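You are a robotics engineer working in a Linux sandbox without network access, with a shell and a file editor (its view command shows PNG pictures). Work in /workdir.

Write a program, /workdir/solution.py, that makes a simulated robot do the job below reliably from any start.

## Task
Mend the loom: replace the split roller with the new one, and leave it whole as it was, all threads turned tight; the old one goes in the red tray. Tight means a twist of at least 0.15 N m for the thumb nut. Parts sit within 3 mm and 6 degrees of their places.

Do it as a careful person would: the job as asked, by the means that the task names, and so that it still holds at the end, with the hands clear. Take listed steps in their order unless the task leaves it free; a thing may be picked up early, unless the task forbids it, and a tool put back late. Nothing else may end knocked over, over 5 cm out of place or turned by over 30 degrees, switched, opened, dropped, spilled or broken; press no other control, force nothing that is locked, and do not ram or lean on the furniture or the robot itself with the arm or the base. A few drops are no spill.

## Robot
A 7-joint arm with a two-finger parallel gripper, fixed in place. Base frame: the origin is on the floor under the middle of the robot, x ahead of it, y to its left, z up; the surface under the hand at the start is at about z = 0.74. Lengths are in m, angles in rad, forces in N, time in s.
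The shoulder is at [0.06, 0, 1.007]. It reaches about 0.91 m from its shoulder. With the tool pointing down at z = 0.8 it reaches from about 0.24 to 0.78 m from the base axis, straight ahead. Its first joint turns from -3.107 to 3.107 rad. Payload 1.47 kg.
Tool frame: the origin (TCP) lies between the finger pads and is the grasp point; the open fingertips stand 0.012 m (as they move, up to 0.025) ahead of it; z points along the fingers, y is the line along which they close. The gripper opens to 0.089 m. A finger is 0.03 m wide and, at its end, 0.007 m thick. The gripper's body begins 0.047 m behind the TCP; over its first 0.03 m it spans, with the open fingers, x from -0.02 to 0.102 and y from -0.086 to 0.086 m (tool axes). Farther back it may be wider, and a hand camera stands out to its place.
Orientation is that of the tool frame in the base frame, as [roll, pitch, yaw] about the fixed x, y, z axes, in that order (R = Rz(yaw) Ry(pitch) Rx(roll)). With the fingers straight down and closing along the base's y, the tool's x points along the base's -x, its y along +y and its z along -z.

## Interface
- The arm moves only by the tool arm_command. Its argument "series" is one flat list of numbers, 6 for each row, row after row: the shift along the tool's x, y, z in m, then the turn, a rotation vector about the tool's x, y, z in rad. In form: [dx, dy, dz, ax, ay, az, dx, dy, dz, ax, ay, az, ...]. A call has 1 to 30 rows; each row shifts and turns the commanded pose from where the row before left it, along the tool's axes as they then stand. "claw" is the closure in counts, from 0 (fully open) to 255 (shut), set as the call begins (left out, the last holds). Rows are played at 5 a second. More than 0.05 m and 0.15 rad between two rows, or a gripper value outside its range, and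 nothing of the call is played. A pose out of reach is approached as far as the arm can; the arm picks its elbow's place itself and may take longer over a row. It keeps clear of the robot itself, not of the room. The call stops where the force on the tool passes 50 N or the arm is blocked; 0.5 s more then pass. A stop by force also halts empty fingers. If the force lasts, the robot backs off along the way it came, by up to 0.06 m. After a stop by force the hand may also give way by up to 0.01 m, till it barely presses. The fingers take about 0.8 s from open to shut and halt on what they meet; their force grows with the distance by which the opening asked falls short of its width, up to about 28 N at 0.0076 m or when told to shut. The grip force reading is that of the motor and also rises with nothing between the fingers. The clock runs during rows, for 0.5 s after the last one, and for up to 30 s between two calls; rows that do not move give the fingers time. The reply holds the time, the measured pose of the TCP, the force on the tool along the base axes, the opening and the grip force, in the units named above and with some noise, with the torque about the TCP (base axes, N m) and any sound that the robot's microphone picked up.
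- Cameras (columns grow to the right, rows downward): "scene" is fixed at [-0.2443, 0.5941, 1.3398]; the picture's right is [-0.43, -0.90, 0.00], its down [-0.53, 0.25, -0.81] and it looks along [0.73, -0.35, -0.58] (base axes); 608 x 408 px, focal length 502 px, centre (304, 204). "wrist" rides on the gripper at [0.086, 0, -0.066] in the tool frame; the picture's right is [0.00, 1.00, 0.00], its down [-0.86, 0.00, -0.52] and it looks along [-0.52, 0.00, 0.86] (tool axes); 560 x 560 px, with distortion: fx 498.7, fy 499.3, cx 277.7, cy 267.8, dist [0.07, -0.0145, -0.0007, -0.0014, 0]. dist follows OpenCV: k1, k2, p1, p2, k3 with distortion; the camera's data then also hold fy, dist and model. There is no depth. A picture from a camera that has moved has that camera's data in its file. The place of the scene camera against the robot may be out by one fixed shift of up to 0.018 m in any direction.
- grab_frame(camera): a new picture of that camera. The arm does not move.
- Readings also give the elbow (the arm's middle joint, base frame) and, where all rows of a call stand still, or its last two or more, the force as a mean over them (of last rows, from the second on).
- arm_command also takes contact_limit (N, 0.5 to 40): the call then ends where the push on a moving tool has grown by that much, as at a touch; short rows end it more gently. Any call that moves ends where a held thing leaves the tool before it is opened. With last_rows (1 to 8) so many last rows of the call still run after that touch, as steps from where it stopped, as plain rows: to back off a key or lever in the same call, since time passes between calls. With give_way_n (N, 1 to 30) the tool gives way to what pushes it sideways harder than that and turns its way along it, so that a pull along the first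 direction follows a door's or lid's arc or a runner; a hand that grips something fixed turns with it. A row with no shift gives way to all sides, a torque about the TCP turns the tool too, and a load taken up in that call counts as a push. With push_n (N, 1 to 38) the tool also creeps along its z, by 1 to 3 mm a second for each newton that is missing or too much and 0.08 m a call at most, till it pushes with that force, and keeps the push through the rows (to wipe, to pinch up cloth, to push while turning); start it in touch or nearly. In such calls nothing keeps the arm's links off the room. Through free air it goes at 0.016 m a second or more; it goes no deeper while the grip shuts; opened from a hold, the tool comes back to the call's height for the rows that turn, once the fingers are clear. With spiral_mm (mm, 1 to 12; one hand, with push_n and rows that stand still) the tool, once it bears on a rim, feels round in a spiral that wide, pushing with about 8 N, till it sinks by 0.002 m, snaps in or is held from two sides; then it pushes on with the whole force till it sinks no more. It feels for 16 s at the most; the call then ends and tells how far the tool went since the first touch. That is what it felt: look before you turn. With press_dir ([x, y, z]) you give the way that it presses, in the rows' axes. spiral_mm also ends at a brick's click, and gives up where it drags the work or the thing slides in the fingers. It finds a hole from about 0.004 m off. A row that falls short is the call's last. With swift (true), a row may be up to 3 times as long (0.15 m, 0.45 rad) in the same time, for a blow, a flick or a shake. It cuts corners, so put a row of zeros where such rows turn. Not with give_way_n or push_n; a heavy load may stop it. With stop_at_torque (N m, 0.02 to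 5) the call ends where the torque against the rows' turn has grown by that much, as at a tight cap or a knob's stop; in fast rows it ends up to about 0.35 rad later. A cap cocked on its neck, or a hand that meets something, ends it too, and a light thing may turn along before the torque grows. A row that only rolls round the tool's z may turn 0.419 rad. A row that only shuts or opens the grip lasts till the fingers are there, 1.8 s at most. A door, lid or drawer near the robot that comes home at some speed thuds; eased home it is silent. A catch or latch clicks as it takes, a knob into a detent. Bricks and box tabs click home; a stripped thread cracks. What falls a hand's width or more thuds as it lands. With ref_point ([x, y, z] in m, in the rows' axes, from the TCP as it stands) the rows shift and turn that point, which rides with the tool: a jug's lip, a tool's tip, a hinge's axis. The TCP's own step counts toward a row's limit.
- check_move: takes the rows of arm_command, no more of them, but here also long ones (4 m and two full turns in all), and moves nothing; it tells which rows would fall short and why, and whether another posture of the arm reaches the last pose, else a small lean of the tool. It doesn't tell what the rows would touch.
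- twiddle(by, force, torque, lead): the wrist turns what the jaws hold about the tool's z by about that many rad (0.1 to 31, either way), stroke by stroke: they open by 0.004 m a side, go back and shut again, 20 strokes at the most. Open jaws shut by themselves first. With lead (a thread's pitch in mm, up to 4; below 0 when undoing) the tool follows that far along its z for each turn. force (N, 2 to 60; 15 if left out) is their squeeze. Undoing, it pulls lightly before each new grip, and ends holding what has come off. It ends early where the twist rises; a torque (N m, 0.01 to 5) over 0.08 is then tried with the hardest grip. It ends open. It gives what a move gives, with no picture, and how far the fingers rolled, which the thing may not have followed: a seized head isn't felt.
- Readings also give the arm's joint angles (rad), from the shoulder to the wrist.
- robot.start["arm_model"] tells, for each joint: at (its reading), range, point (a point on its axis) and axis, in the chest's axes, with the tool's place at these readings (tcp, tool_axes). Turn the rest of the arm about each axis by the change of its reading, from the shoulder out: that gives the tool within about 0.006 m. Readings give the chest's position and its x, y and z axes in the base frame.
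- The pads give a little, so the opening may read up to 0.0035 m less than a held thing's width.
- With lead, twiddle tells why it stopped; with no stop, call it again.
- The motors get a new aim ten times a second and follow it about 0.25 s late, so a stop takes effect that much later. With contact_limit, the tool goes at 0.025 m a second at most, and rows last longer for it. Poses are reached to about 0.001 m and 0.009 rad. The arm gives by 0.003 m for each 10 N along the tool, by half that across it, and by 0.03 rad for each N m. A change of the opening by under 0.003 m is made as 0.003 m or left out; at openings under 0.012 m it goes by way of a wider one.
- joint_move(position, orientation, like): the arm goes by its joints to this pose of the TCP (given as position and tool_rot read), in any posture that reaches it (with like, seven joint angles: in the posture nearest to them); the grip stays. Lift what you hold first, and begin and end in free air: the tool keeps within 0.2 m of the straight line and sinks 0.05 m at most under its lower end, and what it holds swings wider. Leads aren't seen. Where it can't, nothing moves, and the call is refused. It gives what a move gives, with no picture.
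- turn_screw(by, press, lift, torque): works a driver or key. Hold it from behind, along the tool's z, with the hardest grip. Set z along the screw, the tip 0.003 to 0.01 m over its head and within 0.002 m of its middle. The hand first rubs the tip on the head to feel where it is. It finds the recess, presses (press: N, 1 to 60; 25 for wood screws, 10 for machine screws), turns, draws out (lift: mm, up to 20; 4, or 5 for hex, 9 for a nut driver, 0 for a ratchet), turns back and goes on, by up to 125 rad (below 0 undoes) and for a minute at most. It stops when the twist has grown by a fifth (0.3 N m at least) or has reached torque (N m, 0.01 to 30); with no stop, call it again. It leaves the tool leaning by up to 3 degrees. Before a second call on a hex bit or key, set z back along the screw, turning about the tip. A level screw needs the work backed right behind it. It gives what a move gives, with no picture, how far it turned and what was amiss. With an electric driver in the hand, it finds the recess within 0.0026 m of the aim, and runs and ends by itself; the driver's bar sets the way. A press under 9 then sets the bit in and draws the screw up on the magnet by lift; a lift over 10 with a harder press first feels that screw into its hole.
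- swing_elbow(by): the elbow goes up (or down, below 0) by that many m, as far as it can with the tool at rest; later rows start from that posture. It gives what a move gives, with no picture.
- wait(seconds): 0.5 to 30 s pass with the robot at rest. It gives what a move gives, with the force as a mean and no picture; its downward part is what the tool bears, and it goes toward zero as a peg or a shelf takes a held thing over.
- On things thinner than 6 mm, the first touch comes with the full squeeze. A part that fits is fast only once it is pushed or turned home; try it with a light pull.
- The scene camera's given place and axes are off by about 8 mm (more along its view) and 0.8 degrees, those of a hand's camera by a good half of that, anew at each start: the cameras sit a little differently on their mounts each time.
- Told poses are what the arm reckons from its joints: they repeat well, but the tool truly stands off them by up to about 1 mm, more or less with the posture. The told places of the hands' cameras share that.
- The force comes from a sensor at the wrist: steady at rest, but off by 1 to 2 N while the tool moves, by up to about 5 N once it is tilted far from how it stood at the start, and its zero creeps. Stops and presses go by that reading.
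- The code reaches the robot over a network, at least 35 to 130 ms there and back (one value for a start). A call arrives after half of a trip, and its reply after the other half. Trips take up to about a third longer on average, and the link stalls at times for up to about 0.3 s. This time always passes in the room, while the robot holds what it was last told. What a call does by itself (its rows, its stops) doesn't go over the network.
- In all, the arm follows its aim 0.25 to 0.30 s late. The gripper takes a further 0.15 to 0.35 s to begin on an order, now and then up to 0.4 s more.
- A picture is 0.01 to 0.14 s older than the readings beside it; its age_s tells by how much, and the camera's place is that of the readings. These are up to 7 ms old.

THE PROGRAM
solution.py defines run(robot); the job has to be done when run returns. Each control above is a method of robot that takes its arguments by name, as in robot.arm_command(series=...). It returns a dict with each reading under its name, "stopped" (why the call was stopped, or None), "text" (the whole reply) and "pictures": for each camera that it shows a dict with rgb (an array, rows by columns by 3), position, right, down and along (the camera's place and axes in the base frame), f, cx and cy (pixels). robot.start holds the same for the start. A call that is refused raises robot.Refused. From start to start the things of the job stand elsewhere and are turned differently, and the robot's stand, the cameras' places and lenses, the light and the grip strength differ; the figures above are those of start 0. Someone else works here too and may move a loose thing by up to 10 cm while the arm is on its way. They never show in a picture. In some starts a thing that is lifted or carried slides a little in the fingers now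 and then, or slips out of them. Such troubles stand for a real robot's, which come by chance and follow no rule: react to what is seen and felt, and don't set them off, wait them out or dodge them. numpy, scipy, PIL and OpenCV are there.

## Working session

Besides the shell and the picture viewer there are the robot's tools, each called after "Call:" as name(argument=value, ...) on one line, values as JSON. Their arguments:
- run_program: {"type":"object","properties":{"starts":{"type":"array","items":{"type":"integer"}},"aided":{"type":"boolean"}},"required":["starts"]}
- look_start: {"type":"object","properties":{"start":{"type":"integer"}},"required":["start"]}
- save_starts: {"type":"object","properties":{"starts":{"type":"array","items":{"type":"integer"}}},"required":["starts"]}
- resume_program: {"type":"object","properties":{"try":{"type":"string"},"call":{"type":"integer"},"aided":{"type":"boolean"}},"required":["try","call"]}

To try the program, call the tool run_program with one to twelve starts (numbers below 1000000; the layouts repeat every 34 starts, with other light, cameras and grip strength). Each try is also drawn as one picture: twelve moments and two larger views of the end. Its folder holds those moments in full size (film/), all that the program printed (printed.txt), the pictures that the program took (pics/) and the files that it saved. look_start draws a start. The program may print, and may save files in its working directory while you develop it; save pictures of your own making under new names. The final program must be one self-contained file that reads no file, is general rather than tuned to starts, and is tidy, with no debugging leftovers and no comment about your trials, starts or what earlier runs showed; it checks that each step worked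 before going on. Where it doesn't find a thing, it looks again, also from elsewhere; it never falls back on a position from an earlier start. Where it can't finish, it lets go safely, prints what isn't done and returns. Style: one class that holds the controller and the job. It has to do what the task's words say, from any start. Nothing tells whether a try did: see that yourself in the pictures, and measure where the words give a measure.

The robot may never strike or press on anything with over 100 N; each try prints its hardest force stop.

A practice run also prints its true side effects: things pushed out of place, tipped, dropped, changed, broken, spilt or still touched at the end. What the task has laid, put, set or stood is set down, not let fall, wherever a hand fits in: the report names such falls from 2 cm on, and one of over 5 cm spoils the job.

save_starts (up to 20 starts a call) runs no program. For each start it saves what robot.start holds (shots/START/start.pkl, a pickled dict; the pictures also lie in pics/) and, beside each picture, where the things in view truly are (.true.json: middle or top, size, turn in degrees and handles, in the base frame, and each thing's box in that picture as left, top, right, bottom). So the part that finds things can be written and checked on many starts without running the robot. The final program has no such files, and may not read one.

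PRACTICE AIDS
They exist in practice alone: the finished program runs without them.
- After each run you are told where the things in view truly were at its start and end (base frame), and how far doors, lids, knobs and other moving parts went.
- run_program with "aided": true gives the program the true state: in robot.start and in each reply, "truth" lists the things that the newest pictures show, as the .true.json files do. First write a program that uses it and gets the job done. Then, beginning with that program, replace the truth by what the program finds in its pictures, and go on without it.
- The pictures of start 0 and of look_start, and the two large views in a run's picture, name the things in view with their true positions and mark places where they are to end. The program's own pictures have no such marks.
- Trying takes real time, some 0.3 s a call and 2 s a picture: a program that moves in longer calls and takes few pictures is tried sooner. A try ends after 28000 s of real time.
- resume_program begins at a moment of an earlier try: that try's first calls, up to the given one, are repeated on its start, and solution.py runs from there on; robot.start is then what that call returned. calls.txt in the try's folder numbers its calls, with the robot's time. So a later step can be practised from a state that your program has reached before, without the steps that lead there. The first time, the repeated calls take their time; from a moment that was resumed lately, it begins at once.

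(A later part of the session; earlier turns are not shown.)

```bash
cd /workdir && wc -l src/main.py && sed -n 1,420p src/main.py
```

```text
1355 src/main.py
"""Mend the loom: swap its split roller for the new one and turn every thumb nut tight.

Each thing is modelled by a few blocks and cylinders. The models are fitted to the edges in the
wrist camera's pictures, and they also serve to choose grasps that are in reach and clear of the rest.
Poses are 4 x 4 matrices in the base frame. A part that can be held has its origin in the middle of
its underside (a roller: on its axis), its length along y, and is gripped along x.
"""
from collections import namedtuple
from itertools import product
from types import SimpleNamespace

import cv2
import numpy as np
from scipy.spatial.transform import Rotation

X, Y, Z = np.eye(3)
MM, DEGREE, FULL_TURN = 0.001, np.pi / 180, 2 * np.pi
SIDES = (-1, 1)
STILL = [0.0] * 6

TABLE = 0.74
BOARD_THICKNESS = 12 * MM
LOOM_BASE = 18 * MM
LOOM_HEIGHT = 90 * MM
LEAFLET_LEAN = 27 * DEGREE
BEVEL = 0.2 * MM
LEAD = 1 * MM
THREAD_TURNS = 6
TIGHT = 0.23
FULL_OPENING = 88.9 * MM
CAMERA_TILT = 0.545
ATTEMPTS = 10


class Trouble(Exception):
    """A step did not work."""


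def frame(place=(0, 0, 0), axes=np.eye(3)):
    pose = np.eye(4)
    pose[:3, :3], pose[:3, 3] = axes, place
    return pose


def turn(vector):
    return Rotation.from_rotvec(vector).as_matrix()


def turn_of(axes):
    return Rotation.from_matrix(axes).as_rotvec()


def spin(vector):
    return frame(axes=turn(vector))


def pose_of(row):
    return frame(row[:3], turn(row[3:]))


def row_of(pose):
    return np.r_[pose[:3, 3], turn_of(pose[:3, :3])]


def inverse(pose):
    return frame(-pose[:3, 3] @ pose[:3, :3], pose[:3, :3].T)


def apply(pose, points):
    return np.asarray(points, float) @ pose[:3, :3].T + pose[:3, 3]


def lifted(pose, height):
    return frame(height * Z) @ pose


def unit(vectors):
    return vectors / (np.linalg.norm(vectors, axis=-1, keepdims=True) + 1e-12)


def wrap(angle):
    return (angle + np.pi) % FULL_TURN - np.pi


def heading(vector):
    return np.arctan2(vector[1], vector[0])


def tilt_of(pose):
    return np.arccos(np.clip(pose[2, 2], -1, 1))


def levelled(pose):
    return frame(pose[:3, 3], turn(heading(pose[:3, 0]) * Z))


def downward(yaw):
    """Axes of a tool that points down with its camera toward yaw."""
    return turn(yaw * Z) @ np.diag([1.0, -1.0, -1.0])


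def lookup(image, pixels):
    pixels = np.asarray(pixels, np.float32)
    return cv2.remap(image, pixels[..., 0], pixels[..., 1], cv2.INTER_LINEAR, borderMode=cv2.BORDER_REPLICATE)


# A block, or the cylinder along the given axis that fills it.
Solid = namedtuple("Solid", "centre half axis")


def block(xs, ys, zs, axis=None):
    low, high = np.sort([xs, ys, zs]).T * MM
    return Solid((low + high) / 2, (high - low) / 2, axis)


def post(radius, zs, x=0, y=0):
    return block((x - radius, x + radius), (y - radius, y + radius), zs, axis=2)


def shaft(radius, ys, z=0):
    return block((-radius, radius), ys, (z - radius, z + radius), axis=1)


def outline(solid, eye, spacing):
    """Points and directions of a solid's edges, and of its contour as seen from eye."""
    half, lines, points, ways = solid.half - BEVEL, [], [], []
    if solid.axis is None:
        lines = [(k, np.roll([0, a, b], k) * half) for k, a, b in product(range(3), SIDES, SIDES)]
    else:
        along, first, second = np.roll(np.eye(3), -solid.axis, axis=0)
        radius = half @ first
        angles = np.linspace(0, FULL_TURN, max(12, int(FULL_TURN * radius / spacing)), endpoint=False)
        spokes = np.outer(np.cos(angles), first) + np.outer(np.sin(angles), second)
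        sight = (eye - solid.centre) * (1 - along)
        slant = min(radius / (np.linalg.norm(sight) + 1e-9), 1)
        for side in SIDES:
            points.append(radius * spokes + side * half * along)
            ways.append(np.cross(along, spokes))
            spoke = slant * unit(sight) + side * np.sqrt(1 - slant ** 2) * np.cross(along, unit(sight))
            lines.append((solid.axis, radius * spoke))
    for k, middle in lines:
        count = int(2 * half[k] / spacing)
        points.append(middle + np.outer((np.arange(count) - (count - 1) / 2) * spacing, np.eye(3)[k]))
        ways.append(np.tile(np.eye(3)[k], (count, 1)))
    return solid.centre + np.vstack(points), np.vstack(ways)


def hides(solid, points, eye):
    """Which of the points lie behind or inside the solid as seen from eye."""
    origin, sight, half = points - solid.centre, eye - points + 1e-9, solid.half - 1.7 * BEVEL
    ends = np.array([-half - origin, half - origin]) / sight
    enter, leave = ends.min(0), ends.max(0)
    if solid.axis is not None:
        plane = np.arange(3) != solid.axis
        origin, sight = origin[:, plane], sight[:, plane]
        square = (sight ** 2).sum(1)
        middle = -(origin * sight).sum(1) / square
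        spread = middle ** 2 - ((origin ** 2).sum(1) - half[plane][0] ** 2) / square
        root = np.sign(spread) * np.sqrt(abs(spread))
        enter[:, plane], leave[:, plane] = (middle - root)[:, None], (middle + root)[:, None]
    return np.maximum(enter.max(1), 0) < np.minimum(leave.min(1), 1)


def distance(solids, points):
    """Signed distance of each point from the nearest of the solids."""
    gaps = []
    for solid in solids:
        offset = abs(points - solid.centre)
        if solid.axis is not None:
            plane = np.arange(3) != solid.axis
            offset[..., plane] = np.linalg.norm(offset[..., plane], axis=-1, keepdims=True) * [1, 0]
        beyond = offset - solid.half
        gaps.append(np.linalg.norm(np.maximum(beyond, 0), axis=-1) + np.minimum(beyond.max(-1), 0))
    return np.min(gaps, axis=0)


def filling(solids, counts):
    """A lattice of points through each solid's bounding block."""
    lattice = np.array(list(product(*(np.linspace(-1, 1, count) for count in counts))))
    return np.vstack([solid.centre + solid.half * lattice for solid in solids])


def finger_reach(opening):
    """How far the fingertips stand ahead of the TCP."""
    return np.interp(opening / MM, [26, 36, 45, 60, 89], [24.8, 24.2, 23.3, 20.8, 12]) * MM


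def fingers(opening, reach):
    half, tip = opening / 2 / MM, reach / MM
    return [block((-15, 15), (side * half, side * (half + thickness)), (tip - far, tip - near))
            for side in SIDES for near, far, thickness in ((0, 20, 7), (20, 42, 13), (42, 52, 24), (52, 75, 38))]


def hand_points(opening, width):
    """Points of the hand, in the tool's frame, while it closes from opening to width."""
    half = opening / 2 / MM + 42
    body, wrist = block((-20, 102), (-half, half), (-77, -47)), block((-45, 45), (-45, 45), (-250, -90))
    return np.vstack([filling(fingers(opening, finger_reach(width)), (5, 3, 4)), filling([body, wrist], (10, 10, 4))])


CHEEK = (((64, 114.5), 62), ((114.5, 125.5), 36), ((125.5, 148), 62))
SHAPES = {
    "frame": [block((-148, 148), (-64, 64), (0, 18))]
    + [block(end * np.array(xs), (46 * side, 64 * side), (18, top)) for end, side, (xs, top) in product(SIDES, SIDES, CHEEK)]
    + [post(3, (62, 83), 94 * end, 55 * side) for end, side in product(SIDES, SIDES)],
    "bar": [block((-8, 8), (-44, 44), (0, 12)), shaft(3, (-34, 34), 15)]
    + [block((-32, 32), (44 * side, 66 * side), (0, 12)) for side in SIDES]
    + [post(3.6, (11, 12), 0, 55 * side) for side in SIDES],
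    "nut": [post(7, (0, 6.5)), post(12.7, (6.5, 15.5)), post(3, (15, 16))],
    "roller": [shaft(14, (-43.5, 43.5)), shaft(14, (-1.7, 1.7)), shaft(5, (-64, -43.5)), shaft(5, (43.5, 64))],
    "tray": [block((-50, 50), (-85, 85), (0, 4))]
    + [block((47 * side, 50 * side), (-85, 85), (4, 22)) for side in SIDES]
    + [block((-47, 47), (82 * side, 85 * side), (4, 22)) for side in SIDES],
    "board": [block((-340, 340), (-150, 150), (-12, 0)), block((-334, 334), (-144, 144), (-1, 0))],
}
# The tray is smoothly rounded: only the straight stretches of its rim show as edges.
OUTLINES = {**SHAPES, "tray": [block((47 * side, 50 * side), (-77, 77), (21, 22)) for side in SIDES]
            + [block((-42, 42), (82 * side, 85 * side), (21, 22)) for side in SIDES]}

# level: height of the telling cross-section; red, yellow: ranges of log(R / G) and log(G / B).
Look = namedtuple("Look", "level red yellow")
LOOKS = {
    "bar": Look(11 * MM, (0.18, 0.6), (0.05, 0.6)),
    "nut": Look(11 * MM, (-0.05, 0.7), (0.55, 3)),
    "roller": Look(0, (-0.05, 0.33), (-0.05, 0.6)),
    "tray": Look(21 * MM, (0.55, 3), (-0.3, 0.5)),
    "board": Look(0, (-1, -0.03), (-0.2, 0.6)),
}
# Brightness counts for less than hue in an edge, since shadows and wood grain change mainly the former.
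CONTRAST = np.array([[0.3, 0.3, 0.3], [1.0, -1.0, 0.0], [0.4, 0.4, -0.8]], np.float32).T

# level: height of the gripped spot; rest: height of the origin over what the part lies on;
# entry: height over its seat at which the part first meets the loom; depths: how far the fingertips pass the spot.
Handling = namedtuple("Handling", "width level rest entry depths pitches offsets")
HANDLING = {
    "bar": Handling(16 * MM, 6 * MM, 0, 21 * MM, (3.5,), (0, 6, 14, -14, 24, -24), (0, -18, 18)),
    "nut": Handling(25 * MM, 11 * MM, 0, 3 * MM, (7.5,), (0, 6, 10, 14, -14, 20, 30), (0, 6, -6)),
    "roller": Handling(28 * MM, 0, 14 * MM, 35 * MM, (9, 6, 4), (0, 8, -8, 16, -16, 24, 32), (0, -16, 16)),
}
# How a nut can lie: the tilt of its axis in degrees, the height of its head's middle, and the tilt to give it next.
NUT_RESTS = ((0, 11 * MM, 0), (52, 12.3 * MM, 0), (90, 12.2 * MM, 52), (180, 4.7 * MM, 106))
Grip = namedtuple("Grip", "cost pose opening")
# Steps back from a grip: till the fingers are clear of the part, and till the camera sees it well.
CLEAR, HOVER = frame(-25 * MM * Z), frame(-60 * MM * Z)
# Where to try, round the place that the pictures give, till a part goes in.
PROBES = 1.1 * MM * np.array([(0, 0), (0, 1), (0, -1), (1, 0), (-1, 0), (0, 0), (1, 1), (-1, -1), (1, -1), (-1, 1),
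                              (0, 0), (0, 2), (0, -2), (2, 0), (-2, 0)])
# Ways to turn a nut, in degrees: how far the hand leans to gain reach, and the sweep of one stroke.
STROKES = ((0, 240), (6, 135), (10, 135), (14, 135), (14, 90), (20, 90))


class LoomMender:
    """Holds what is known of the scene, and sees, moves and does the job by it."""

    def __init__(self, robot):
        self.robot = robot
        self.reading = robot.start
        self.aim = self.tool()
        self.mount = inverse(self.aim) @ self.told_camera(robot.start["pictures"]["wrist"])
        self.camera_error = np.eye(4)
        arm = robot.start["arm_model"]
        joints, last_axis = np.array(arm["point"]), np.array(arm["axis"][6])
        hand = np.array(arm["tcp"]) - joints[5]
        self.shoulder = joints[1] + robot.start["chest position"]
        self.arm_length = np.linalg.norm(joints[3] - joints[1]) + np.linalg.norm(joints[5] - joints[3])
        self.hand_length, self.hand_offset = abs(hand @ last_axis), np.linalg.norm(np.cross(hand, last_axis))
        self.parts = []
        self.board = self.loom = self.tray = self.old = self.new = self.end = None
        self.bars, self.nuts = {}, {}
        self.held = self.in_hand = self.first_seen = self.grip = self.stud = None
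        self.idle_torque = 0.0

    # ---------------------------------------------------------------- the scene

    def add(self, name, kind, pose=None, seat=None):
        """Enters a part; one that sits in the loom has a seat, its pose in the loom's frame."""
        pose = pose if seat is None else self.loom.pose @ seat
        part = SimpleNamespace(name=name, kind=kind, pose=pose, seat=seat, home=seat, lost=False)
        self.parts.append(part)
        return part

    def others(self, *parts):
        return [other for other in self.parts if other.pose is not None and all(other is not part for part in parts)]

    def assembly(self):
        return [self.loom] + [part for part in self.parts if part.seat is not None]

    def felt(self):
        return self.loom.pose[2, 3] if self.loom else TABLE + BOARD_THICKNESS

    def room(self, points, parts):
        """Least distance, up to 5 cm, of the points from the parts."""
        gap = 0.05
        for part in parts:
            local, solids = apply(inverse(part.pose), points), SHAPES[part.kind]
            extent = np.max([abs(solid.centre) + solid.half for solid in solids], axis=0)
            near = local[np.all(abs(local) < extent + 0.05, axis=1)]
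            gap = min(gap, distance(solids, near).min(initial=gap))
        return gap

    def clearance(self, points, *ignored):
        """Least distance of the points from the things, the table and the leaflet that leans back behind them."""
        to_board = inverse(self.board.pose)
        foot = max([0.17] + [apply(to_board @ part.pose, filling(SHAPES["roller"], (2, 2, 2)))[:, 1].max()
                             for part in self.others(self.held) if part.kind == "roller"])
        height = points[:, 2] - self.felt() + BOARD_THICKNESS
        leaflet = (foot - apply(to_board, points)[:, 1]) * np.cos(LEAFLET_LEAN) + height * np.sin(LEAFLET_LEAN)
        return min(height.min(), leaflet.min(), self.room(points, self.others(*ignored)))

    # ---------------------------------------------------------------- pictures

    def told_camera(self, picture):
        axes = np.array([picture[name] for name in ("right", "down", "along")]).T
        return frame(picture["position"], Rotation.from_matrix(axes).as_matrix())

    def view_of(self, picture):
        told = self.told_camera(picture)
        return SimpleNamespace(rgb=cv2.GaussianBlur(picture["rgb"].astype(np.float32), (0, 0), 0.9), lens=picture,
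                               told=told, tool=told @ inverse(self.mount), opening=self.reading["grip_width"])

    def snap(self):
        return self.view_of(self.robot.grab_frame(camera="wrist")["pictures"]["wrist"])

    def camera(self, view):
        return view.told @ self.camera_error

    def project(self, view, points, camera=None):
        local = apply(inverse(self.camera(view) if camera is None else camera), points)
        x, y = np.moveaxis(local[..., :2] / np.maximum(local[..., 2:], 0.01), -1, 0)
        k1, k2, p1, p2, k3 = view.lens["dist"]
        square = np.minimum(x * x + y * y, 1)
        radial = 1 + square * (k1 + square * (k2 + square * k3))
        column = x * radial + 2 * p1 * x * y + p2 * (square + 2 * x * x)
        row = y * radial + 2 * p2 * x * y + p1 * (square + 2 * y * y)
        return np.stack([column * view.lens["f"] + view.lens["cx"], row * view.lens["fy"] + view.lens["cy"]], -1)

    def in_picture(self, view, pixels):
        return np.all((pixels > 3) & (pixels < np.array(view.rgb.shape[1::-1]) - 4), axis=-1)

    def visible(self, view, points, parts):
        """Which points are in the picture and hidden by neither the parts nor the fingers."""
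        seen = self.in_picture(view, self.project(view, points))
        own = [solid._replace(half=solid.half + 1.5 * MM) for solid in fingers(view.opening, finger_reach(view.opening))]
        for pose, solids in [(part.pose, SHAPES[part.kind]) for part in parts] + [(view.tool, own)]:
            local, eye = apply(inverse(pose), points), apply(inverse(pose), self.camera(view)[:3, 3])
            for solid in solids:
                seen[seen] = ~hides(solid, local[seen], eye)
        return seen

    def edges(self, view, parts):
        """Points and directions of the parts' edges that should show in the picture."""
        eye, points, ways = self.camera(view)[:3, 3], [], []
        for part in parts:
            spacing = {"nut": 1.5, "board": 8}.get(part.kind, 3) * MM
            for solid in OUTLINES[part.kind]:
                local, way = outline(solid, apply(inverse(part.pose), eye), spacing)
                points.append(apply(part.pose, local))
                ways.append(way @ part.pose[:3, :3].T)
        points, ways = np.vstack(points), np.vstack(ways)
        keep = self.visible(view, points, parts + self.others(self.board, *parts))
        keep &= abs((ways * unit(points - eye)).sum(1)) < 0.95
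        return points[keep], ways[keep]

    def matches(self, view, points, ways, tolerance, shift):
        """For each edge point: the nearest edge in the picture, its normal, and how good the match is (0 to 1).

        With shift, all points first move together, by up to that many pixels, to where they fit best.
        """
        reach = max(shift, int(2 * tolerance)) + 2
        pixels = self.project(view, points)
        along = unit(self.project(view, points + MM * ways) - pixels)
        across = along[:, ::-1] * [1, -1]
        lines = pixels[:, None] + np.arange(-reach - 2, reach + 3)[:, None] * across[:, None]
        colours = sum(lookup(view.rgb, lines + k * along[:, None]) for k in (-1.5, 0, 1.5)) / 3
        strength = np.linalg.norm((colours[:, 2:] - colours[:, :-2]) @ CONTRAST, axis=2)
        strength /= colours.mean((1, 2))[:, None] + 40
        shifts = [move for move in product(range(-shift, shift + 1), repeat=2) if np.hypot(*move) <= shift]
        shifted = np.rint(across @ np.transpose(shifts)).astype(int)
        scores = np.take_along_axis(strength / (strength + 0.1), shifted + reach + 1, axis=1).sum(0)
        left, middle, right = strength[:, :-2], strength[:, 1:-1], strength[:, 2:]
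        peaks = np.clip((right - left) / np.maximum(4 * middle - 2 * left - 2 * right, 1e-6), -1, 1)
        offsets = np.arange(-reach, reach + 1) + peaks
        quality = (middle >= np.maximum(left, right)) * middle ** 2 / (middle ** 2 + 0.08 ** 2)
        quality = quality * np.exp(-0.5 * ((offsets - shifted[:, [np.argmax(scores)]]) / tolerance) ** 2)
        best = np.arange(len(points)), np.argmax(quality, axis=1)
        return pixels + across * offsets[best][:, None], across, quality[best]

    def fit(self, views, parts, slack, shift=12, camera_slack=STILL):
        """Moves the parts as one body till their edges lie on those in the pictures; returns how well they do.

        slack tells how far off the first part may be along and about its levelled axes, camera_slack the same for the camera.
        """
        pivot, starts, first_error = levelled(parts[0].pose), [part.pose for part in parts], self.camera_error
        slack, state = np.r_[slack, camera_slack], np.zeros(12)
        free = np.flatnonzero(slack)

        def motion(state):
            return pivot @ pose_of(state[:6]) @ inverse(pivot)

        def misses(state):
            moved, error = motion(state), first_error @ pose_of(state[6:])
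            return np.concatenate([((self.project(view, apply(moved, points), view.told @ error) - found) * across).sum(1)
                                   for view, points, found, across, _ in pairs])

        for number, tolerance in enumerate((4, 3, 3, 2, 2, 1.5, 1.5, 1.2)):
            sighted = [(view, *self.edges(view, parts)) for view in views]
            pairs = [(view, apply(inverse(motion(state)), points), *self.matches(view, points, ways, tolerance, shift * (number < 2)))
                     for view, points, ways in sighted if len(points) > 20]
            if not pairs:
                return 0.0
            weights = quality = np.concatenate([pair[-1] for pair in pairs])
            miss = misses(state)
            slopes = np.array([misses(state + 1e-5 * np.eye(12)[k]) - miss for k in free]).T * slack[free] / 1e-5
            for _ in range(5):
                weighted = slopes.T * weights / 4
                change = -np.linalg.solve(weighted @ slopes + np.eye(len(free)), weighted @ miss + state[free] / slack[free])
                weights = quality / (1 + (2 * (miss + slopes @ change) / tolerance) ** 2)
            state[free] += change * slack[free]
            self.camera_error = first_error @ pose_of(state[6:])
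            for part, start in zip(parts, starts):
```

```bash
cd /workdir && sed -n 420,880p src/main.py
```

```text
            for part, start in zip(parts, starts):
                part.pose = motion(state) @ start
        return quality.mean()

    def coloured(self, rgb, kind):
        logs, look = np.log(rgb + 8), LOOKS[kind]
        red, yellow = logs[..., 0] - logs[..., 1], logs[..., 1] - logs[..., 2]
        return (look.red[0] < red) & (red < look.red[1]) & (look.yellow[0] < yellow) & (yellow < look.yellow[1])

    def colour_share(self, view, part):
        """The share of the part's cross-section that shows in its colour."""
        solids = SHAPES[part.kind]
        local = filling(solids, (6, 6, 1)) * [1, 1, 0] + LOOKS[part.kind].level * Z
        points = apply(part.pose, local[distance(solids, local) < -0.5 * MM])
        points = points[self.visible(view, points, self.others(part, self.board))]
        return self.coloured(lookup(view.rgb, self.project(view, points)[None]), part.kind).mean() if len(points) else 0.0

    def has_ring(self, view, roller):
        """Whether the brass ring, which is poor in blue, shows round the roller's middle."""
        angles = np.linspace(-0.8, 0.8, 11)
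        arcs = [np.c_[14 * np.sin(angles), np.full(11, y), 14 * np.cos(angles)] * MM for y in range(-8, 9)]
        blue = lookup(view.rgb, self.project(view, apply(roller.pose, arcs)))[..., 2] + 8
        return np.median(np.minimum(blue[:-10], blue[10:]) / blue[5:-5], axis=1).max() > 1.15

    def confirm(self, views, part, slack, shift=12):
        """Fits a single part; if the pictures do not bear it out, it is left where it was and 0 is returned."""
        before = part.pose
        support = self.fit(views, [part], slack, shift)
        if support > 0.33 and self.colour_share(views[-1], part) > 0.4:
            return support
        part.pose = before
        return 0.0

    def guesses(self, view, kind, height, count=3):
        """Level poses at that height, best first, at which the kind's outline and colour suit a picture from above."""
        level, cell, size, camera = LOOKS[kind].level, 1.5 * MM, 190, self.camera(view)
        middle = camera[:3, 3] + camera[:3, 2] * (height + level - camera[2, 3]) / camera[2, 2]
        ticks = np.arange(-size, size + 1) * cell
        grid = np.stack([*np.meshgrid(ticks, ticks), np.zeros((len(ticks),) * 2)], -1)
        pixels = self.project(view, middle + grid)
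        plan, inside = lookup(view.rgb, pixels), self.in_picture(view, pixels)
        down, right = np.gradient(plan @ CONTRAST, axis=(0, 1))
        field = ((right + 1j * down) ** 2).sum(-1) / (plan.mean(-1) + 40) ** 2
        field *= inside / (abs(field) + 0.04 ** 2)
        real, imaginary = (cv2.GaussianBlur(layer.astype(np.float32), (0, 0), 0.8) for layer in (field.real, field.imag))
        colour = self.coloured(plan, kind) & inside
        eye, known = camera[:3, 3], [part for part in self.others() if part.kind == kind]
        colour[colour] = self.visible(view, eye + 2 * (middle + grid[colour] - eye), known)
        colour = colour.astype(np.float32)
        section = [solid._replace(half=solid.half + Z) for solid in SHAPES[kind]
                   if solid.axis != 1 and abs(solid.centre[2] - level) < solid.half[2]] or SHAPES[kind]
        extent = int(max(np.linalg.norm(abs(solid.centre[:2]) + solid.half[:2]) for solid in section) / cell) + 3
        patch = grid[size - extent:size + extent + 1, size - extent:size + extent + 1]
        yaws, scores = np.arange(0, 1 if kind == "nut" else 180, 3) * DEGREE, []
        for yaw in yaws:
            gap = distance(section, patch @ turn(yaw * Z)) / cell
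            down, right = np.gradient(gap)
            rim = np.exp(-gap ** 2) * (right + 1j * down) ** 2
            edge = (cv2.filter2D(real, -1, rim.real) + cv2.filter2D(imaginary, -1, rim.imag)) / abs(rim).sum()
            scores.append(edge * cv2.filter2D(colour, -1, (gap < 0) / (gap < 0).sum()))
        best, which, poses = np.max(scores, axis=0), np.argmax(scores, axis=0), []
        while len(poses) < count and best.max() > 0.1:
            spot = np.unravel_index(np.argmax(best), best.shape)
            poses.append(frame(middle + grid[spot] - level * Z, turn(yaws[which[spot]] * Z)))
            best[np.linalg.norm(grid - grid[spot], axis=-1) < 15 * MM] = 0
        return poses

    def postures(self, kind, pose):
        """The poses, about a level one, in which a part of that kind may have come to rest."""
        if kind == "nut":
            angles = [(yaw, -tilt, 0) for tilt, _, _ in NUT_RESTS for yaw in range(0, 360 if tilt % 180 else 1, 30)]
        else:
            angles = product([0], [0] if kind == "tray" else range(-48, 49, 12), range(-36, 37, 18) if kind == "bar" else [0])
        middle = frame(LOOKS[kind].level * Z)
        return [pose @ middle @ frame(axes=axes) @ inverse(middle)
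                for axes in Rotation.from_euler("ZXY", list(angles), degrees=True).as_matrix()]

    def likeness(self, views, part, pose, shift):
        """A quick measure of how well the pictures show the part in about that pose."""
        part.pose, qualities = pose, [np.zeros(30 * len(views))]
        for view in views:
            points, ways = self.edges(view, [part])
            if len(points) > 20:
                qualities.append(self.matches(view, points, ways, 2, shift)[2])
        return np.concatenate(qualities).mean()

    def recognise(self, views, part):
        """Searches pictures, the last one from above, for a loose part; gives it the pose that fits best, or None."""
        part.pose, stereo = None, len(views) > 1
        loose = part.kind in HANDLING
        heights = HANDLING[part.kind].rest + np.array([0, 18, 40, 65]) * MM if loose else [0]
        seeds = [pose for height in heights for pose in self.guesses(views[-1], part.kind, self.felt() + height)]
        shift, found = 22 if stereo else 5, [(0.42, None)]
        ranked = sorted(((self.likeness(views, part, pose, shift), pose) for seed in seeds
                         for pose in self.postures(part.kind, seed)), key=lambda entry: -entry[0])
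        tilts = [0.15 * (part.kind in ("bar", "roller")), 0.15 * (part.kind == "bar")]
        for _, part.pose in ranked[:10]:
            if self.confirm(views, part, [10 * MM, 10 * MM, (20 if stereo else 3) * MM, *tilts, 0.15], shift):
                self.bed_down(part)
                support = self.confirm(views, part, self.slack(part), shift=2)
                if not self.buried(part) and (part.kind != "roller" or any(self.has_ring(view, part) for view in views)):
                    found.append((support, part.pose))
        part.pose = max(found, key=lambda entry: entry[0])[1]
        return part.pose is not None

    def buried(self, part):
        """Whether the part would lie well inside another thing."""
        points = filling(SHAPES[part.kind], (3, 5, 3))
        points = apply(part.pose, points[distance(SHAPES[part.kind], points) < BEVEL])
        return points[:, 2].min() < self.felt() - BOARD_THICKNESS - 5 * MM or self.room(points, self.others(part)) < -5 * MM

    def bed_down(self, part):
        """Lays a part that is seen nearly flat on the felt, the table or the loom's base exactly there."""
        middle, rest = frame(LOOKS[part.kind].level * Z), LOOKS[part.kind].level
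        pose = part.pose @ middle
        if part.kind == "nut":
            rest = self.rest_of(part)[1]
        elif tilt_of(pose) < 0.05 and part.kind != "roller":
            pose = levelled(pose)
        else:
            return
        for height in self.felt() + rest + np.array([0, -BOARD_THICKNESS, LOOM_BASE]):
            if abs(pose[2, 3] - height) < 3.5 * MM:
                part.pose = lifted(pose, height - pose[2, 3]) @ inverse(middle)

    def rest_of(self, nut):
        return min(NUT_RESTS, key=lambda rest: abs(rest[0] * DEGREE - tilt_of(nut.pose)))

    def slack(self, part):
        """How far a part that lies loose may be off; a roller also rests askew, on a batten or over the board's edge."""
        askew = part.kind == "roller"
        return [8 * MM, 8 * MM, (1.5 if askew else 0.1) * MM, 0.01 * askew, 0, 0.1]

    # ---------------------------------------------------------------- moving

    def tool(self):
        return frame(self.reading["position"], Rotation.from_euler("xyz", self.reading["tool_rot"]).as_matrix())

    def outward(self, point):
        return heading(point - self.shoulder)

    def wrist(self, pose):
        """Where the wrist joint is with the tool at this pose; it stands off the tool's axis toward the shoulder."""
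        flange = pose[:3, 3] - self.hand_length * pose[:3, 2]
        return flange + self.hand_offset * unit(np.cross(pose[:3, 2], np.cross(self.shoulder - flange, pose[:3, 2])))

    def spare_reach(self, pose):
        """How much the arm could still stretch, or fold, with the tool at this pose."""
        span = np.linalg.norm(self.wrist(pose) - self.shoulder)
        return min(self.arm_length - span, span - 0.22)

    def play(self, rows, **options):
        """Plays rows of any number; tells whether all ran. Raises Trouble if a held part gets lost."""
        done, start, wanted = True, self.aim, self.aim
        for first in range(0, len(rows), 30):
            series = []
            for row in rows[first:first + 30]:
                # The arm takes four decimals: what a row loses by that is made up in the next.
                wanted = wanted @ pose_of(np.array(row))
                rounded = row_of(inverse(self.aim) @ wanted).round(4)
                self.aim = self.aim @ pose_of(rounded)
                series += rounded.tolist()
            self.reading = self.robot.arm_command(series=series, **options)
            lag = row_of(inverse(self.aim) @ self.tool())
            if self.reading["stopped"] or np.linalg.norm(lag[:3]) > 5 * MM or np.linalg.norm(lag[3:]) > 0.04:
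                # After a touch the arm's own aim stays on the line of the rows; after other stops it is where the tool is.
                way = unit((self.aim - start)[:3, 3])
                on_line = frame(way * (way @ (self.tool() - start)[:3, 3])) @ start
                self.aim, done = on_line if "force on the tool changed" in str(self.reading["stopped"]) else self.tool(), False
                break
        if self.held:
            self.held.pose = self.tool() @ self.in_hand
            if self.reading["grip_width"] < 2.5 * MM:
                part, self.held = self.held, None
                part.lost = True
                raise Trouble(f"the {part.name} slipped out of the fingers")
        return done

    def coordinates(self, pose, roll=0.0):
        """Place, lean and yaw of a tool pose; the yaw is counted on as the last joint, now at roll, would turn."""
        lean = unit(np.cross(-Z, pose[:3, 2])) * np.arccos(np.clip(-pose[2, 2], -1, 1))
        near = self.outward(pose[:3, 3]) - roll
        return np.r_[pose[:3, 3], lean, near + wrap(heading(turn(-lean) @ pose[:3, 0]) - near)]

    def rows_through(self, goals, stride=0.03):
        """Rows that lead straight from goal to goal and come to rest at each corner."""
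        here, rows = self.coordinates(self.aim, self.reading["joint angles"][6]), []
        for goal in goals:
            there = self.coordinates(goal)
            if np.allclose(goal[:3, :3], turn(here[3:6]) @ downward(here[6]), atol=0.2):
                there[6] = here[6] + wrap(there[6] - here[6])
            change = there - here
            length = max(np.linalg.norm(change[:3]) / stride, (np.linalg.norm(change[3:6]) + abs(change[6])) / 0.14)
            if length > 0.2 or goal is goals[-1]:
                poses = [frame(c[:3], turn(c[3:6]) @ downward(c[6])) for c in np.linspace(here, there, int(length) + 2)]
                rows += [STILL] * bool(rows) + [row_of(inverse(a) @ b) for a, b in zip(poses, poses[1:])]
                here = there
        return rows

    def move(self, *goals, stride=0.03, **options):
        """Goes through free air; what the tool misses its aim by there slowly corrects the reckoning."""
        if not self.play(self.rows_through(goals, stride), **options):
            raise Trouble(f"the arm did not arrive: {self.reading['stopped'] or 'out of reach'}")
        self.aim = self.aim @ pose_of(row_of(inverse(self.aim) @ self.tool()) / 6)

    def pulled_in(self, pose):
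        """This pose or, if it is out of reach, one a little nearer to the robot."""
        inward = unit((self.shoulder - pose[:3, 3]) * [1, 1, 0])
        poses = [frame(step * inward) @ pose for step in np.arange(0, 60, 3) * MM]
        return max(poses, key=lambda pose: min(self.spare_reach(pose), 8 * MM))

    def raised(self, pose):
        """The nearest pose in reach above this one at which the hand and its load pass over the loom."""
        points = hand_points(self.reading["grip_width"], 0)
        if self.held:
            points = np.vstack([points, apply(self.in_hand, filling(SHAPES[self.held.kind], (2, 2, 2)))])
        return self.pulled_in(lifted(pose, max(0, self.felt() + LOOM_HEIGHT + 15 * MM - apply(pose, points)[:, 2].min())))

    def travel(self, goal, **options):
        self.move(self.raised(self.aim), self.raised(goal), goal, goal, **options)

    def unwind(self):
        """Brings an arm that has wound itself up back to the posture in which it began."""
        start = self.robot.start
        if abs(np.subtract(self.reading["joint angles"], start["joint angles"]))[[2, 4]].max() > 1.4:
            self.play(self.rows_through([lifted(self.raised(self.aim), 0.1)]))
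            self.reading = self.robot.joint_move(position=start["position"], orientation=start["tool_rot"],
                                                 like=start["joint angles"])
            self.aim = self.tool()

    def claw(self, opening):
        return int(round(255 * (1 - opening / FULL_OPENING)))

    def feel(self, goal, stride, limit=3.0):
        """Moves gently toward goal; tells whether something stood in the way, so that a second try got no farther."""
        way = unit(goal[:3, 3] - self.aim[:3, 3])
        for _ in range(5):
            before = self.tool()
            if self.play(self.rows_through([goal], stride), contact_limit=limit):
                return False
            if (self.tool() - before)[:3, 3] @ way < 0.4 * MM:
                break
        return True

    def look(self, target, range_=0.42, yaw=None, tilt=CAMERA_TILT):
        """Aims the camera at a point, with the hand leaning as little as the reach allows, and takes a picture."""
        sideways = unit(np.cross(target - self.shoulder, Z))
        yaw = self.outward(target) if yaw is None else yaw
        for more, lean in product((0, 0.06, 0.12), sorted(np.arange(-0.6, 0.9, 0.04), key=abs)):
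            axes = turn(lean * sideways) @ downward(yaw) @ turn(tilt * Y)
            pose = frame(target - axes @ apply(self.mount, (range_ + more) * Z), axes)
            if self.spare_reach(pose) > 0.02 and self.clearance(apply(pose, hand_points(FULL_OPENING, 0))) > 0.02:
                self.move(self.raised(self.aim), pose, pose, claw=0)
                return self.snap()
        raise Trouble("there is no pose in reach from which to look")

    # ---------------------------------------------------------------- finding

    def find_board(self):
        """Places the green board roughly, by the scene camera, with its y pointing away from the robot."""
        picture = self.robot.start["pictures"]["scene"]
        for _ in range(3):
            rgb = cv2.GaussianBlur(picture["rgb"].astype(np.float32), (0, 0), 1.2)
            green = np.log(rgb + 8) @ [-0.65, 1, -0.35] * (rgb.max(2) < 235)
            mask = (green > np.percentile(green, [50, 97]).mean()).astype(np.uint8)
            _, labels, stats, _ = cv2.connectedComponentsWithStats(cv2.morphologyEx(mask, cv2.MORPH_OPEN, np.ones((3, 3))))
            areas = np.r_[0, stats[1:, cv2.CC_STAT_AREA]]
            rows, columns = np.nonzero(areas[labels] > 0.08 * areas.max())
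            rays = np.c_[columns - picture["cx"], rows - picture["cy"], np.full(len(rows), picture["f"])]
            rays = rays @ self.told_camera(picture)[:3, :3].T
            points = picture["position"] + rays * (self.felt() - picture["position"][2]) / rays[:, 2:]
            centre, size, angle = cv2.minAreaRect(points[:, :2].astype(np.float32))
            if 0.5 < max(size) < 0.8 and 0.2 < min(size) < 0.4:
                centre, yaw = np.r_[centre, self.felt()], (angle + 90 * (size[0] < size[1])) * DEGREE
                yaw += np.pi * (np.sin(self.outward(centre) - yaw) < 0)
                self.board = self.add("board", "board", frame(centre, turn(yaw * Z)))
                return
            self.move(self.raised(frame(0.15 * Z - 0.1 * Y) @ self.aim))
            picture = self.robot.grab_frame(camera="scene")["pictures"]["scene"]
        raise Trouble("the green board is not to be seen")

    def overviews(self, first=None):
        """Yields pictures from above: of a given point, then of the board, then of the table round it."""
        if first is not None:
            yield self.look(first, 0.36)
        spots = [(0.22, 0.04), (0, 0.04), (-0.24, 0.04), (-0.42, 0), (-0.26, 0.18), (0, 0.18), (0.26, 0.18),
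                 (0.42, 0), (0.22, -0.14), (0, -0.14), (-0.24, -0.14)]
        for x, y in spots:
            yield self.look(apply(self.board.pose, (x, y, 0)), yaw=heading(self.board.pose[:3, 1]))

    def place_loom(self, pose):
        self.loom.pose = pose
        for part in self.assembly()[1:]:
            part.pose = pose @ part.seat

    def recognise_loom(self, view, yaw):
        """Places the loom, pointing roughly along yaw, by a spring bar that shows in the picture."""
        height, parts, found = self.felt() + 62 * MM, self.assembly(), [(0.0, self.loom.pose)]
        for part in parts:
            part.pose = None
        probe = SimpleNamespace(kind="bar")
        for probe.pose in self.guesses(view, "bar", height, count=2):
            for part in parts:
                part.pose = None
            self.fit([view], [probe], [5 * MM, 5 * MM, 0, 0, 0, 0.05], shift=4)
            bar = probe.pose @ spin(np.pi * (np.cos(heading(probe.pose[:3, 0]) - yaw) < 0) * Z)
            for seat in [part.seat for part in parts if part.kind == "bar"]:
                self.place_loom(bar @ inverse(seat))
                found.append((self.fit([view], parts, [5 * MM, 5 * MM, 10 * MM, 0, 0, 0.03], shift=4), self.loom.pose))
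        support, pose = max(found, key=lambda entry: entry[0])
        self.place_loom(frame(pose[:3, 3] * [1, 1, 0] + (height - 62 * MM) * Z, pose[:3, :3]) if support > 0.5 else found[0][1])
        return support > 0.5

    def track_loom(self, view):
        """Brings the loom's pose up to date; raises Trouble if the picture does not show it near where it was."""
        before = self.loom.pose
        if self.fit([view], self.assembly(), [5 * MM, 5 * MM, 0.1 * MM, 0, 0, 0.03], shift=22) < 0.3:
            self.place_loom(before)
            self.loom.lost = True
            raise Trouble("the loom is not where it was")

    def find_loom(self):
        yaw = heading(self.loom.pose[:3, 0])
        for view in self.overviews(self.loom.pose[:3, 3]):
            if self.recognise_loom(view, yaw):
                self.loom.lost = False
                return
        raise Trouble("the loom is not to be found")

    def examine(self, part):
        """Looks closely, from several sides, at where the part seems to be; tells whether it is there."""
        target = apply(part.pose, LOOKS[part.kind].level * Z)
        sides = [(side * np.pi / 2, 0) for side in SIDES if part is not self.tray] + [(0, CAMERA_TILT)]
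        return self.recognise([self.look(target, 0.27, self.outward(target) + yaw, tilt) for yaw, tilt in sides], part)

    def find(self, part):
        """Searches for a loose part: where it was last, then all over the board and round it."""
        last = None if part.pose is None else np.r_[part.pose[:2, 3], self.felt()]
        part.pose, part.lost = None, True
        for view in self.overviews(last):
            if self.recognise([view], part) and self.examine(part):
                part.lost = False
                return
        raise Trouble(f"the {part.name} is not to be found")

    def refresh(self, part):
        """Makes sure of where a loose part is."""
        last = part.pose
        if not self.examine(part):
            part.pose = last
            self.find(part)

    def darkness(self, views, end):
        """How much darker the roller at that end of the loom is than the bare wood of the cheeks beside it."""
        def brightness(points):
            points = apply(self.loom.pose, np.array(points) * [end, 1, 1] * MM)
            greys = [lookup(view.rgb, self.project(view, points)[None])[0, self.visible(view, points, self.assembly())]
                     for view in views]
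            return np.log(np.median(np.vstack(greys)))
        return brightness(list(product((132, 142), (-58, -52, 52, 58), [62]))) - brightness(list(product((117, 120, 123), range(-36, 37, 8), [55])))

    def survey(self):
        """Finds all things, and works out from several sides of the loom how the camera truly sits on the hand."""
        self.parts, self.loom = [], None
        self.find_board()
        self.move(lifted(self.aim, max(0, self.felt() + 0.3 - self.aim[2, 3])))
        self.loom = self.add("loom", "frame", self.board.pose)
        rollers = {end: self.add("roller", "roller", seat=frame(np.array([120 * end, 0, 41]) * MM)) for end in SIDES}
        self.bars = {end: self.add("spring bar", "bar", seat=frame(np.array([94 * end, 0, 62]) * MM)) for end in SIDES}
        self.nuts = {(end, side): self.add("thumb nut", "nut", seat=frame(np.array([94 * end, 55 * side, 74]) * MM))
                     for end, side in product(SIDES, SIDES)}
        overviews = self.overviews()
        views = [next(overviews) for _ in range(3)]
        if not self.recognise_loom(views[1], heading(self.board.pose[:3, 0])):
            self.find_loom()
        self.end = max(SIDES, key=lambda end: self.darkness(views, end))
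        target = apply(self.loom.pose, np.array([94 * self.end, 0, 62]) * MM)
        sides = [(np.pi / 2, 0), (0, CAMERA_TILT), (0, 0.1), (-np.pi / 2, 0)]
        close = [self.look(target, 0.22, heading(self.board.pose[:3, 1]) + yaw, tilt) for yaw, tilt in sides]
        if self.fit(views + close, self.assembly(), [0.02, 0.02, 0.01, 0, 0, 0.05], 22, [5 * MM] * 3 + [0.01] * 3) < 0.5:
            raise Trouble("the loom does not look the same from all sides")
        self.board.pose[2, 3] = self.felt()
        self.fit(views, [self.board], [0.03, 0.03, 0, 0, 0, 0.03], shift=50)
        self.old = rollers[self.end]
        self.old.name = "split roller"
        self.tray, self.new = self.add("tray", "tray"), self.add("new roller", "roller")
        for part, pictures in ((self.tray, views), (self.new, views[::-1])):
            if not (any(self.recognise([view], part) for view in pictures) and (part is self.tray or self.examine(part))):
                self.find(part)
        self.new.home = self.old.home

    def check(self, view, part):
        """Brings a part's pose up to date; raises Trouble if the picture does not show it near where it was."""
        if part.seat is not None:
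            self.track_loom(view)
        elif not self.confirm([view], part, self.slack(part)):
            part.lost = True
            raise Trouble(f"the {part.name} is not where it was")

    def sits(self, view, part, seat):
        """Whether the picture shows the part at that seat in the loom."""
        before, part.pose = part.pose, self.loom.pose @ seat
        support = self.confirm([view], part, [2 * MM, 2 * MM, 2 * MM, 0.03, 0, 0.03], shift=4)
        miss = row_of(inverse(self.loom.pose @ seat) @ part.pose)
        part.pose = before
        return bool(support) and np.all(abs(miss[:3]) < np.array([2.5, 3.5, 2.5]) * MM)

    def relocate(self, part):
        """Finds a lost part again; it may have fallen into its seat."""
        if part is self.loom:
            return self.find_loom()
        taken = any(other.seat is not None and other.home is part.home for other in self.others(part))
        if part.home is not None and not taken:
            seat = lifted(part.home, THREAD_TURNS * LEAD * (part.kind == "nut"))
            last, part.pose = part.pose, None
            view = self.look(apply(self.loom.pose, seat[:3, 3]), 0.22, tilt=0.2)
            part.pose = last
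            self.track_loom(view)
            if self.sits(view, part, seat):
                part.seat, part.pose, part.lost = seat, self.loom.pose @ seat, False
                return
        self.find(part)

    # ---------------------------------------------------------------- choosing grasps

    def grip_of(self, kind, pitch, depth, offset=0, play=16):
        """The tool's pose in the part's frame, pitched about the line along which the fingers close."""
        handling, axes = HANDLING[kind], downward(np.pi / 2) @ turn(pitch * DEGREE * Y)
        cost = abs(pitch) / 8 + abs(offset) / 16 + (handling.depths[0] - depth) / 3 + (play < 16) / 2
        if kind != "roller":
            depth -= 15 * abs(np.sin(pitch * DEGREE))
        spot = handling.level * Z + offset * MM * Y
        return Grip(cost, frame(spot - (finger_reach(handling.width) - depth * MM) * axes[:, 2], axes), handling.width + play * MM)

    def equivalents(self, kind, pose):
        """The poses, each with a cost, in which a part looks the same as in this one."""
        if kind == "roller":
            across = unit(np.cross(pose[:3, 1], Z))
            pose = frame(pose[:3, 3], np.column_stack([across, pose[:3, 1], np.cross(across, pose[:3, 1])]))
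            return [(abs(roll) / 8, pose @ spin(yaw * Z) @ spin(roll * DEGREE * Y))
                    for roll in range(-32, 33, 4) for yaw in (0, np.pi)]
        step = 180 if kind == "bar" else 30 if abs(pose[2, 2]) > 0.99 else 360
        return [(0, pose @ spin(yaw * DEGREE * Z)) for yaw in range(0, 360, step)]

    def awkwardness(self, tool, points, part):
        """What it costs to work with the tool at this pose: infinite if it is out of reach or meets something."""
        spare = min(self.spare_reach(pose) for pose in (tool, tool @ CLEAR, lifted(tool, HANDLING[part.kind].entry + 12 * MM)))
        roll = abs(self.coordinates(tool)[6] - self.outward(tool[:3, 3]))
        # Leaning far outward, the hand would pass through the line of the forearm and flip the wrist.
        lean = tool[:2, 2] @ unit((tool[:3, 3] - self.shoulder)[:2])
        if spare < 6 * MM or roll > 2.75 or lean > 0.6 or self.wrist(tool)[2] < self.felt() + 0.1:
            return np.inf
        room = self.clearance(np.vstack([apply(tool, points), apply(tool @ HOVER, points)]), part)
        return np.inf if room < -0.5 * MM else roll / 3 + max(0, 2 - spare / (10 * MM)) + max(0, 5 - room / MM)

    def easiest(self, part, grip, poses, limit=np.inf):
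        """Of the part's poses, each with a cost, the one that is cheapest with this grip: its cost and the pose."""
        points, best = hand_points(grip.opening, HANDLING[part.kind].width), (limit, None)
        options = [(cost + more, twin) for cost, pose in poses for more, twin in self.equivalents(part.kind, pose)]
        for cost, pose in sorted(options, key=lambda option: option[0]):
            if cost < best[0]:
```

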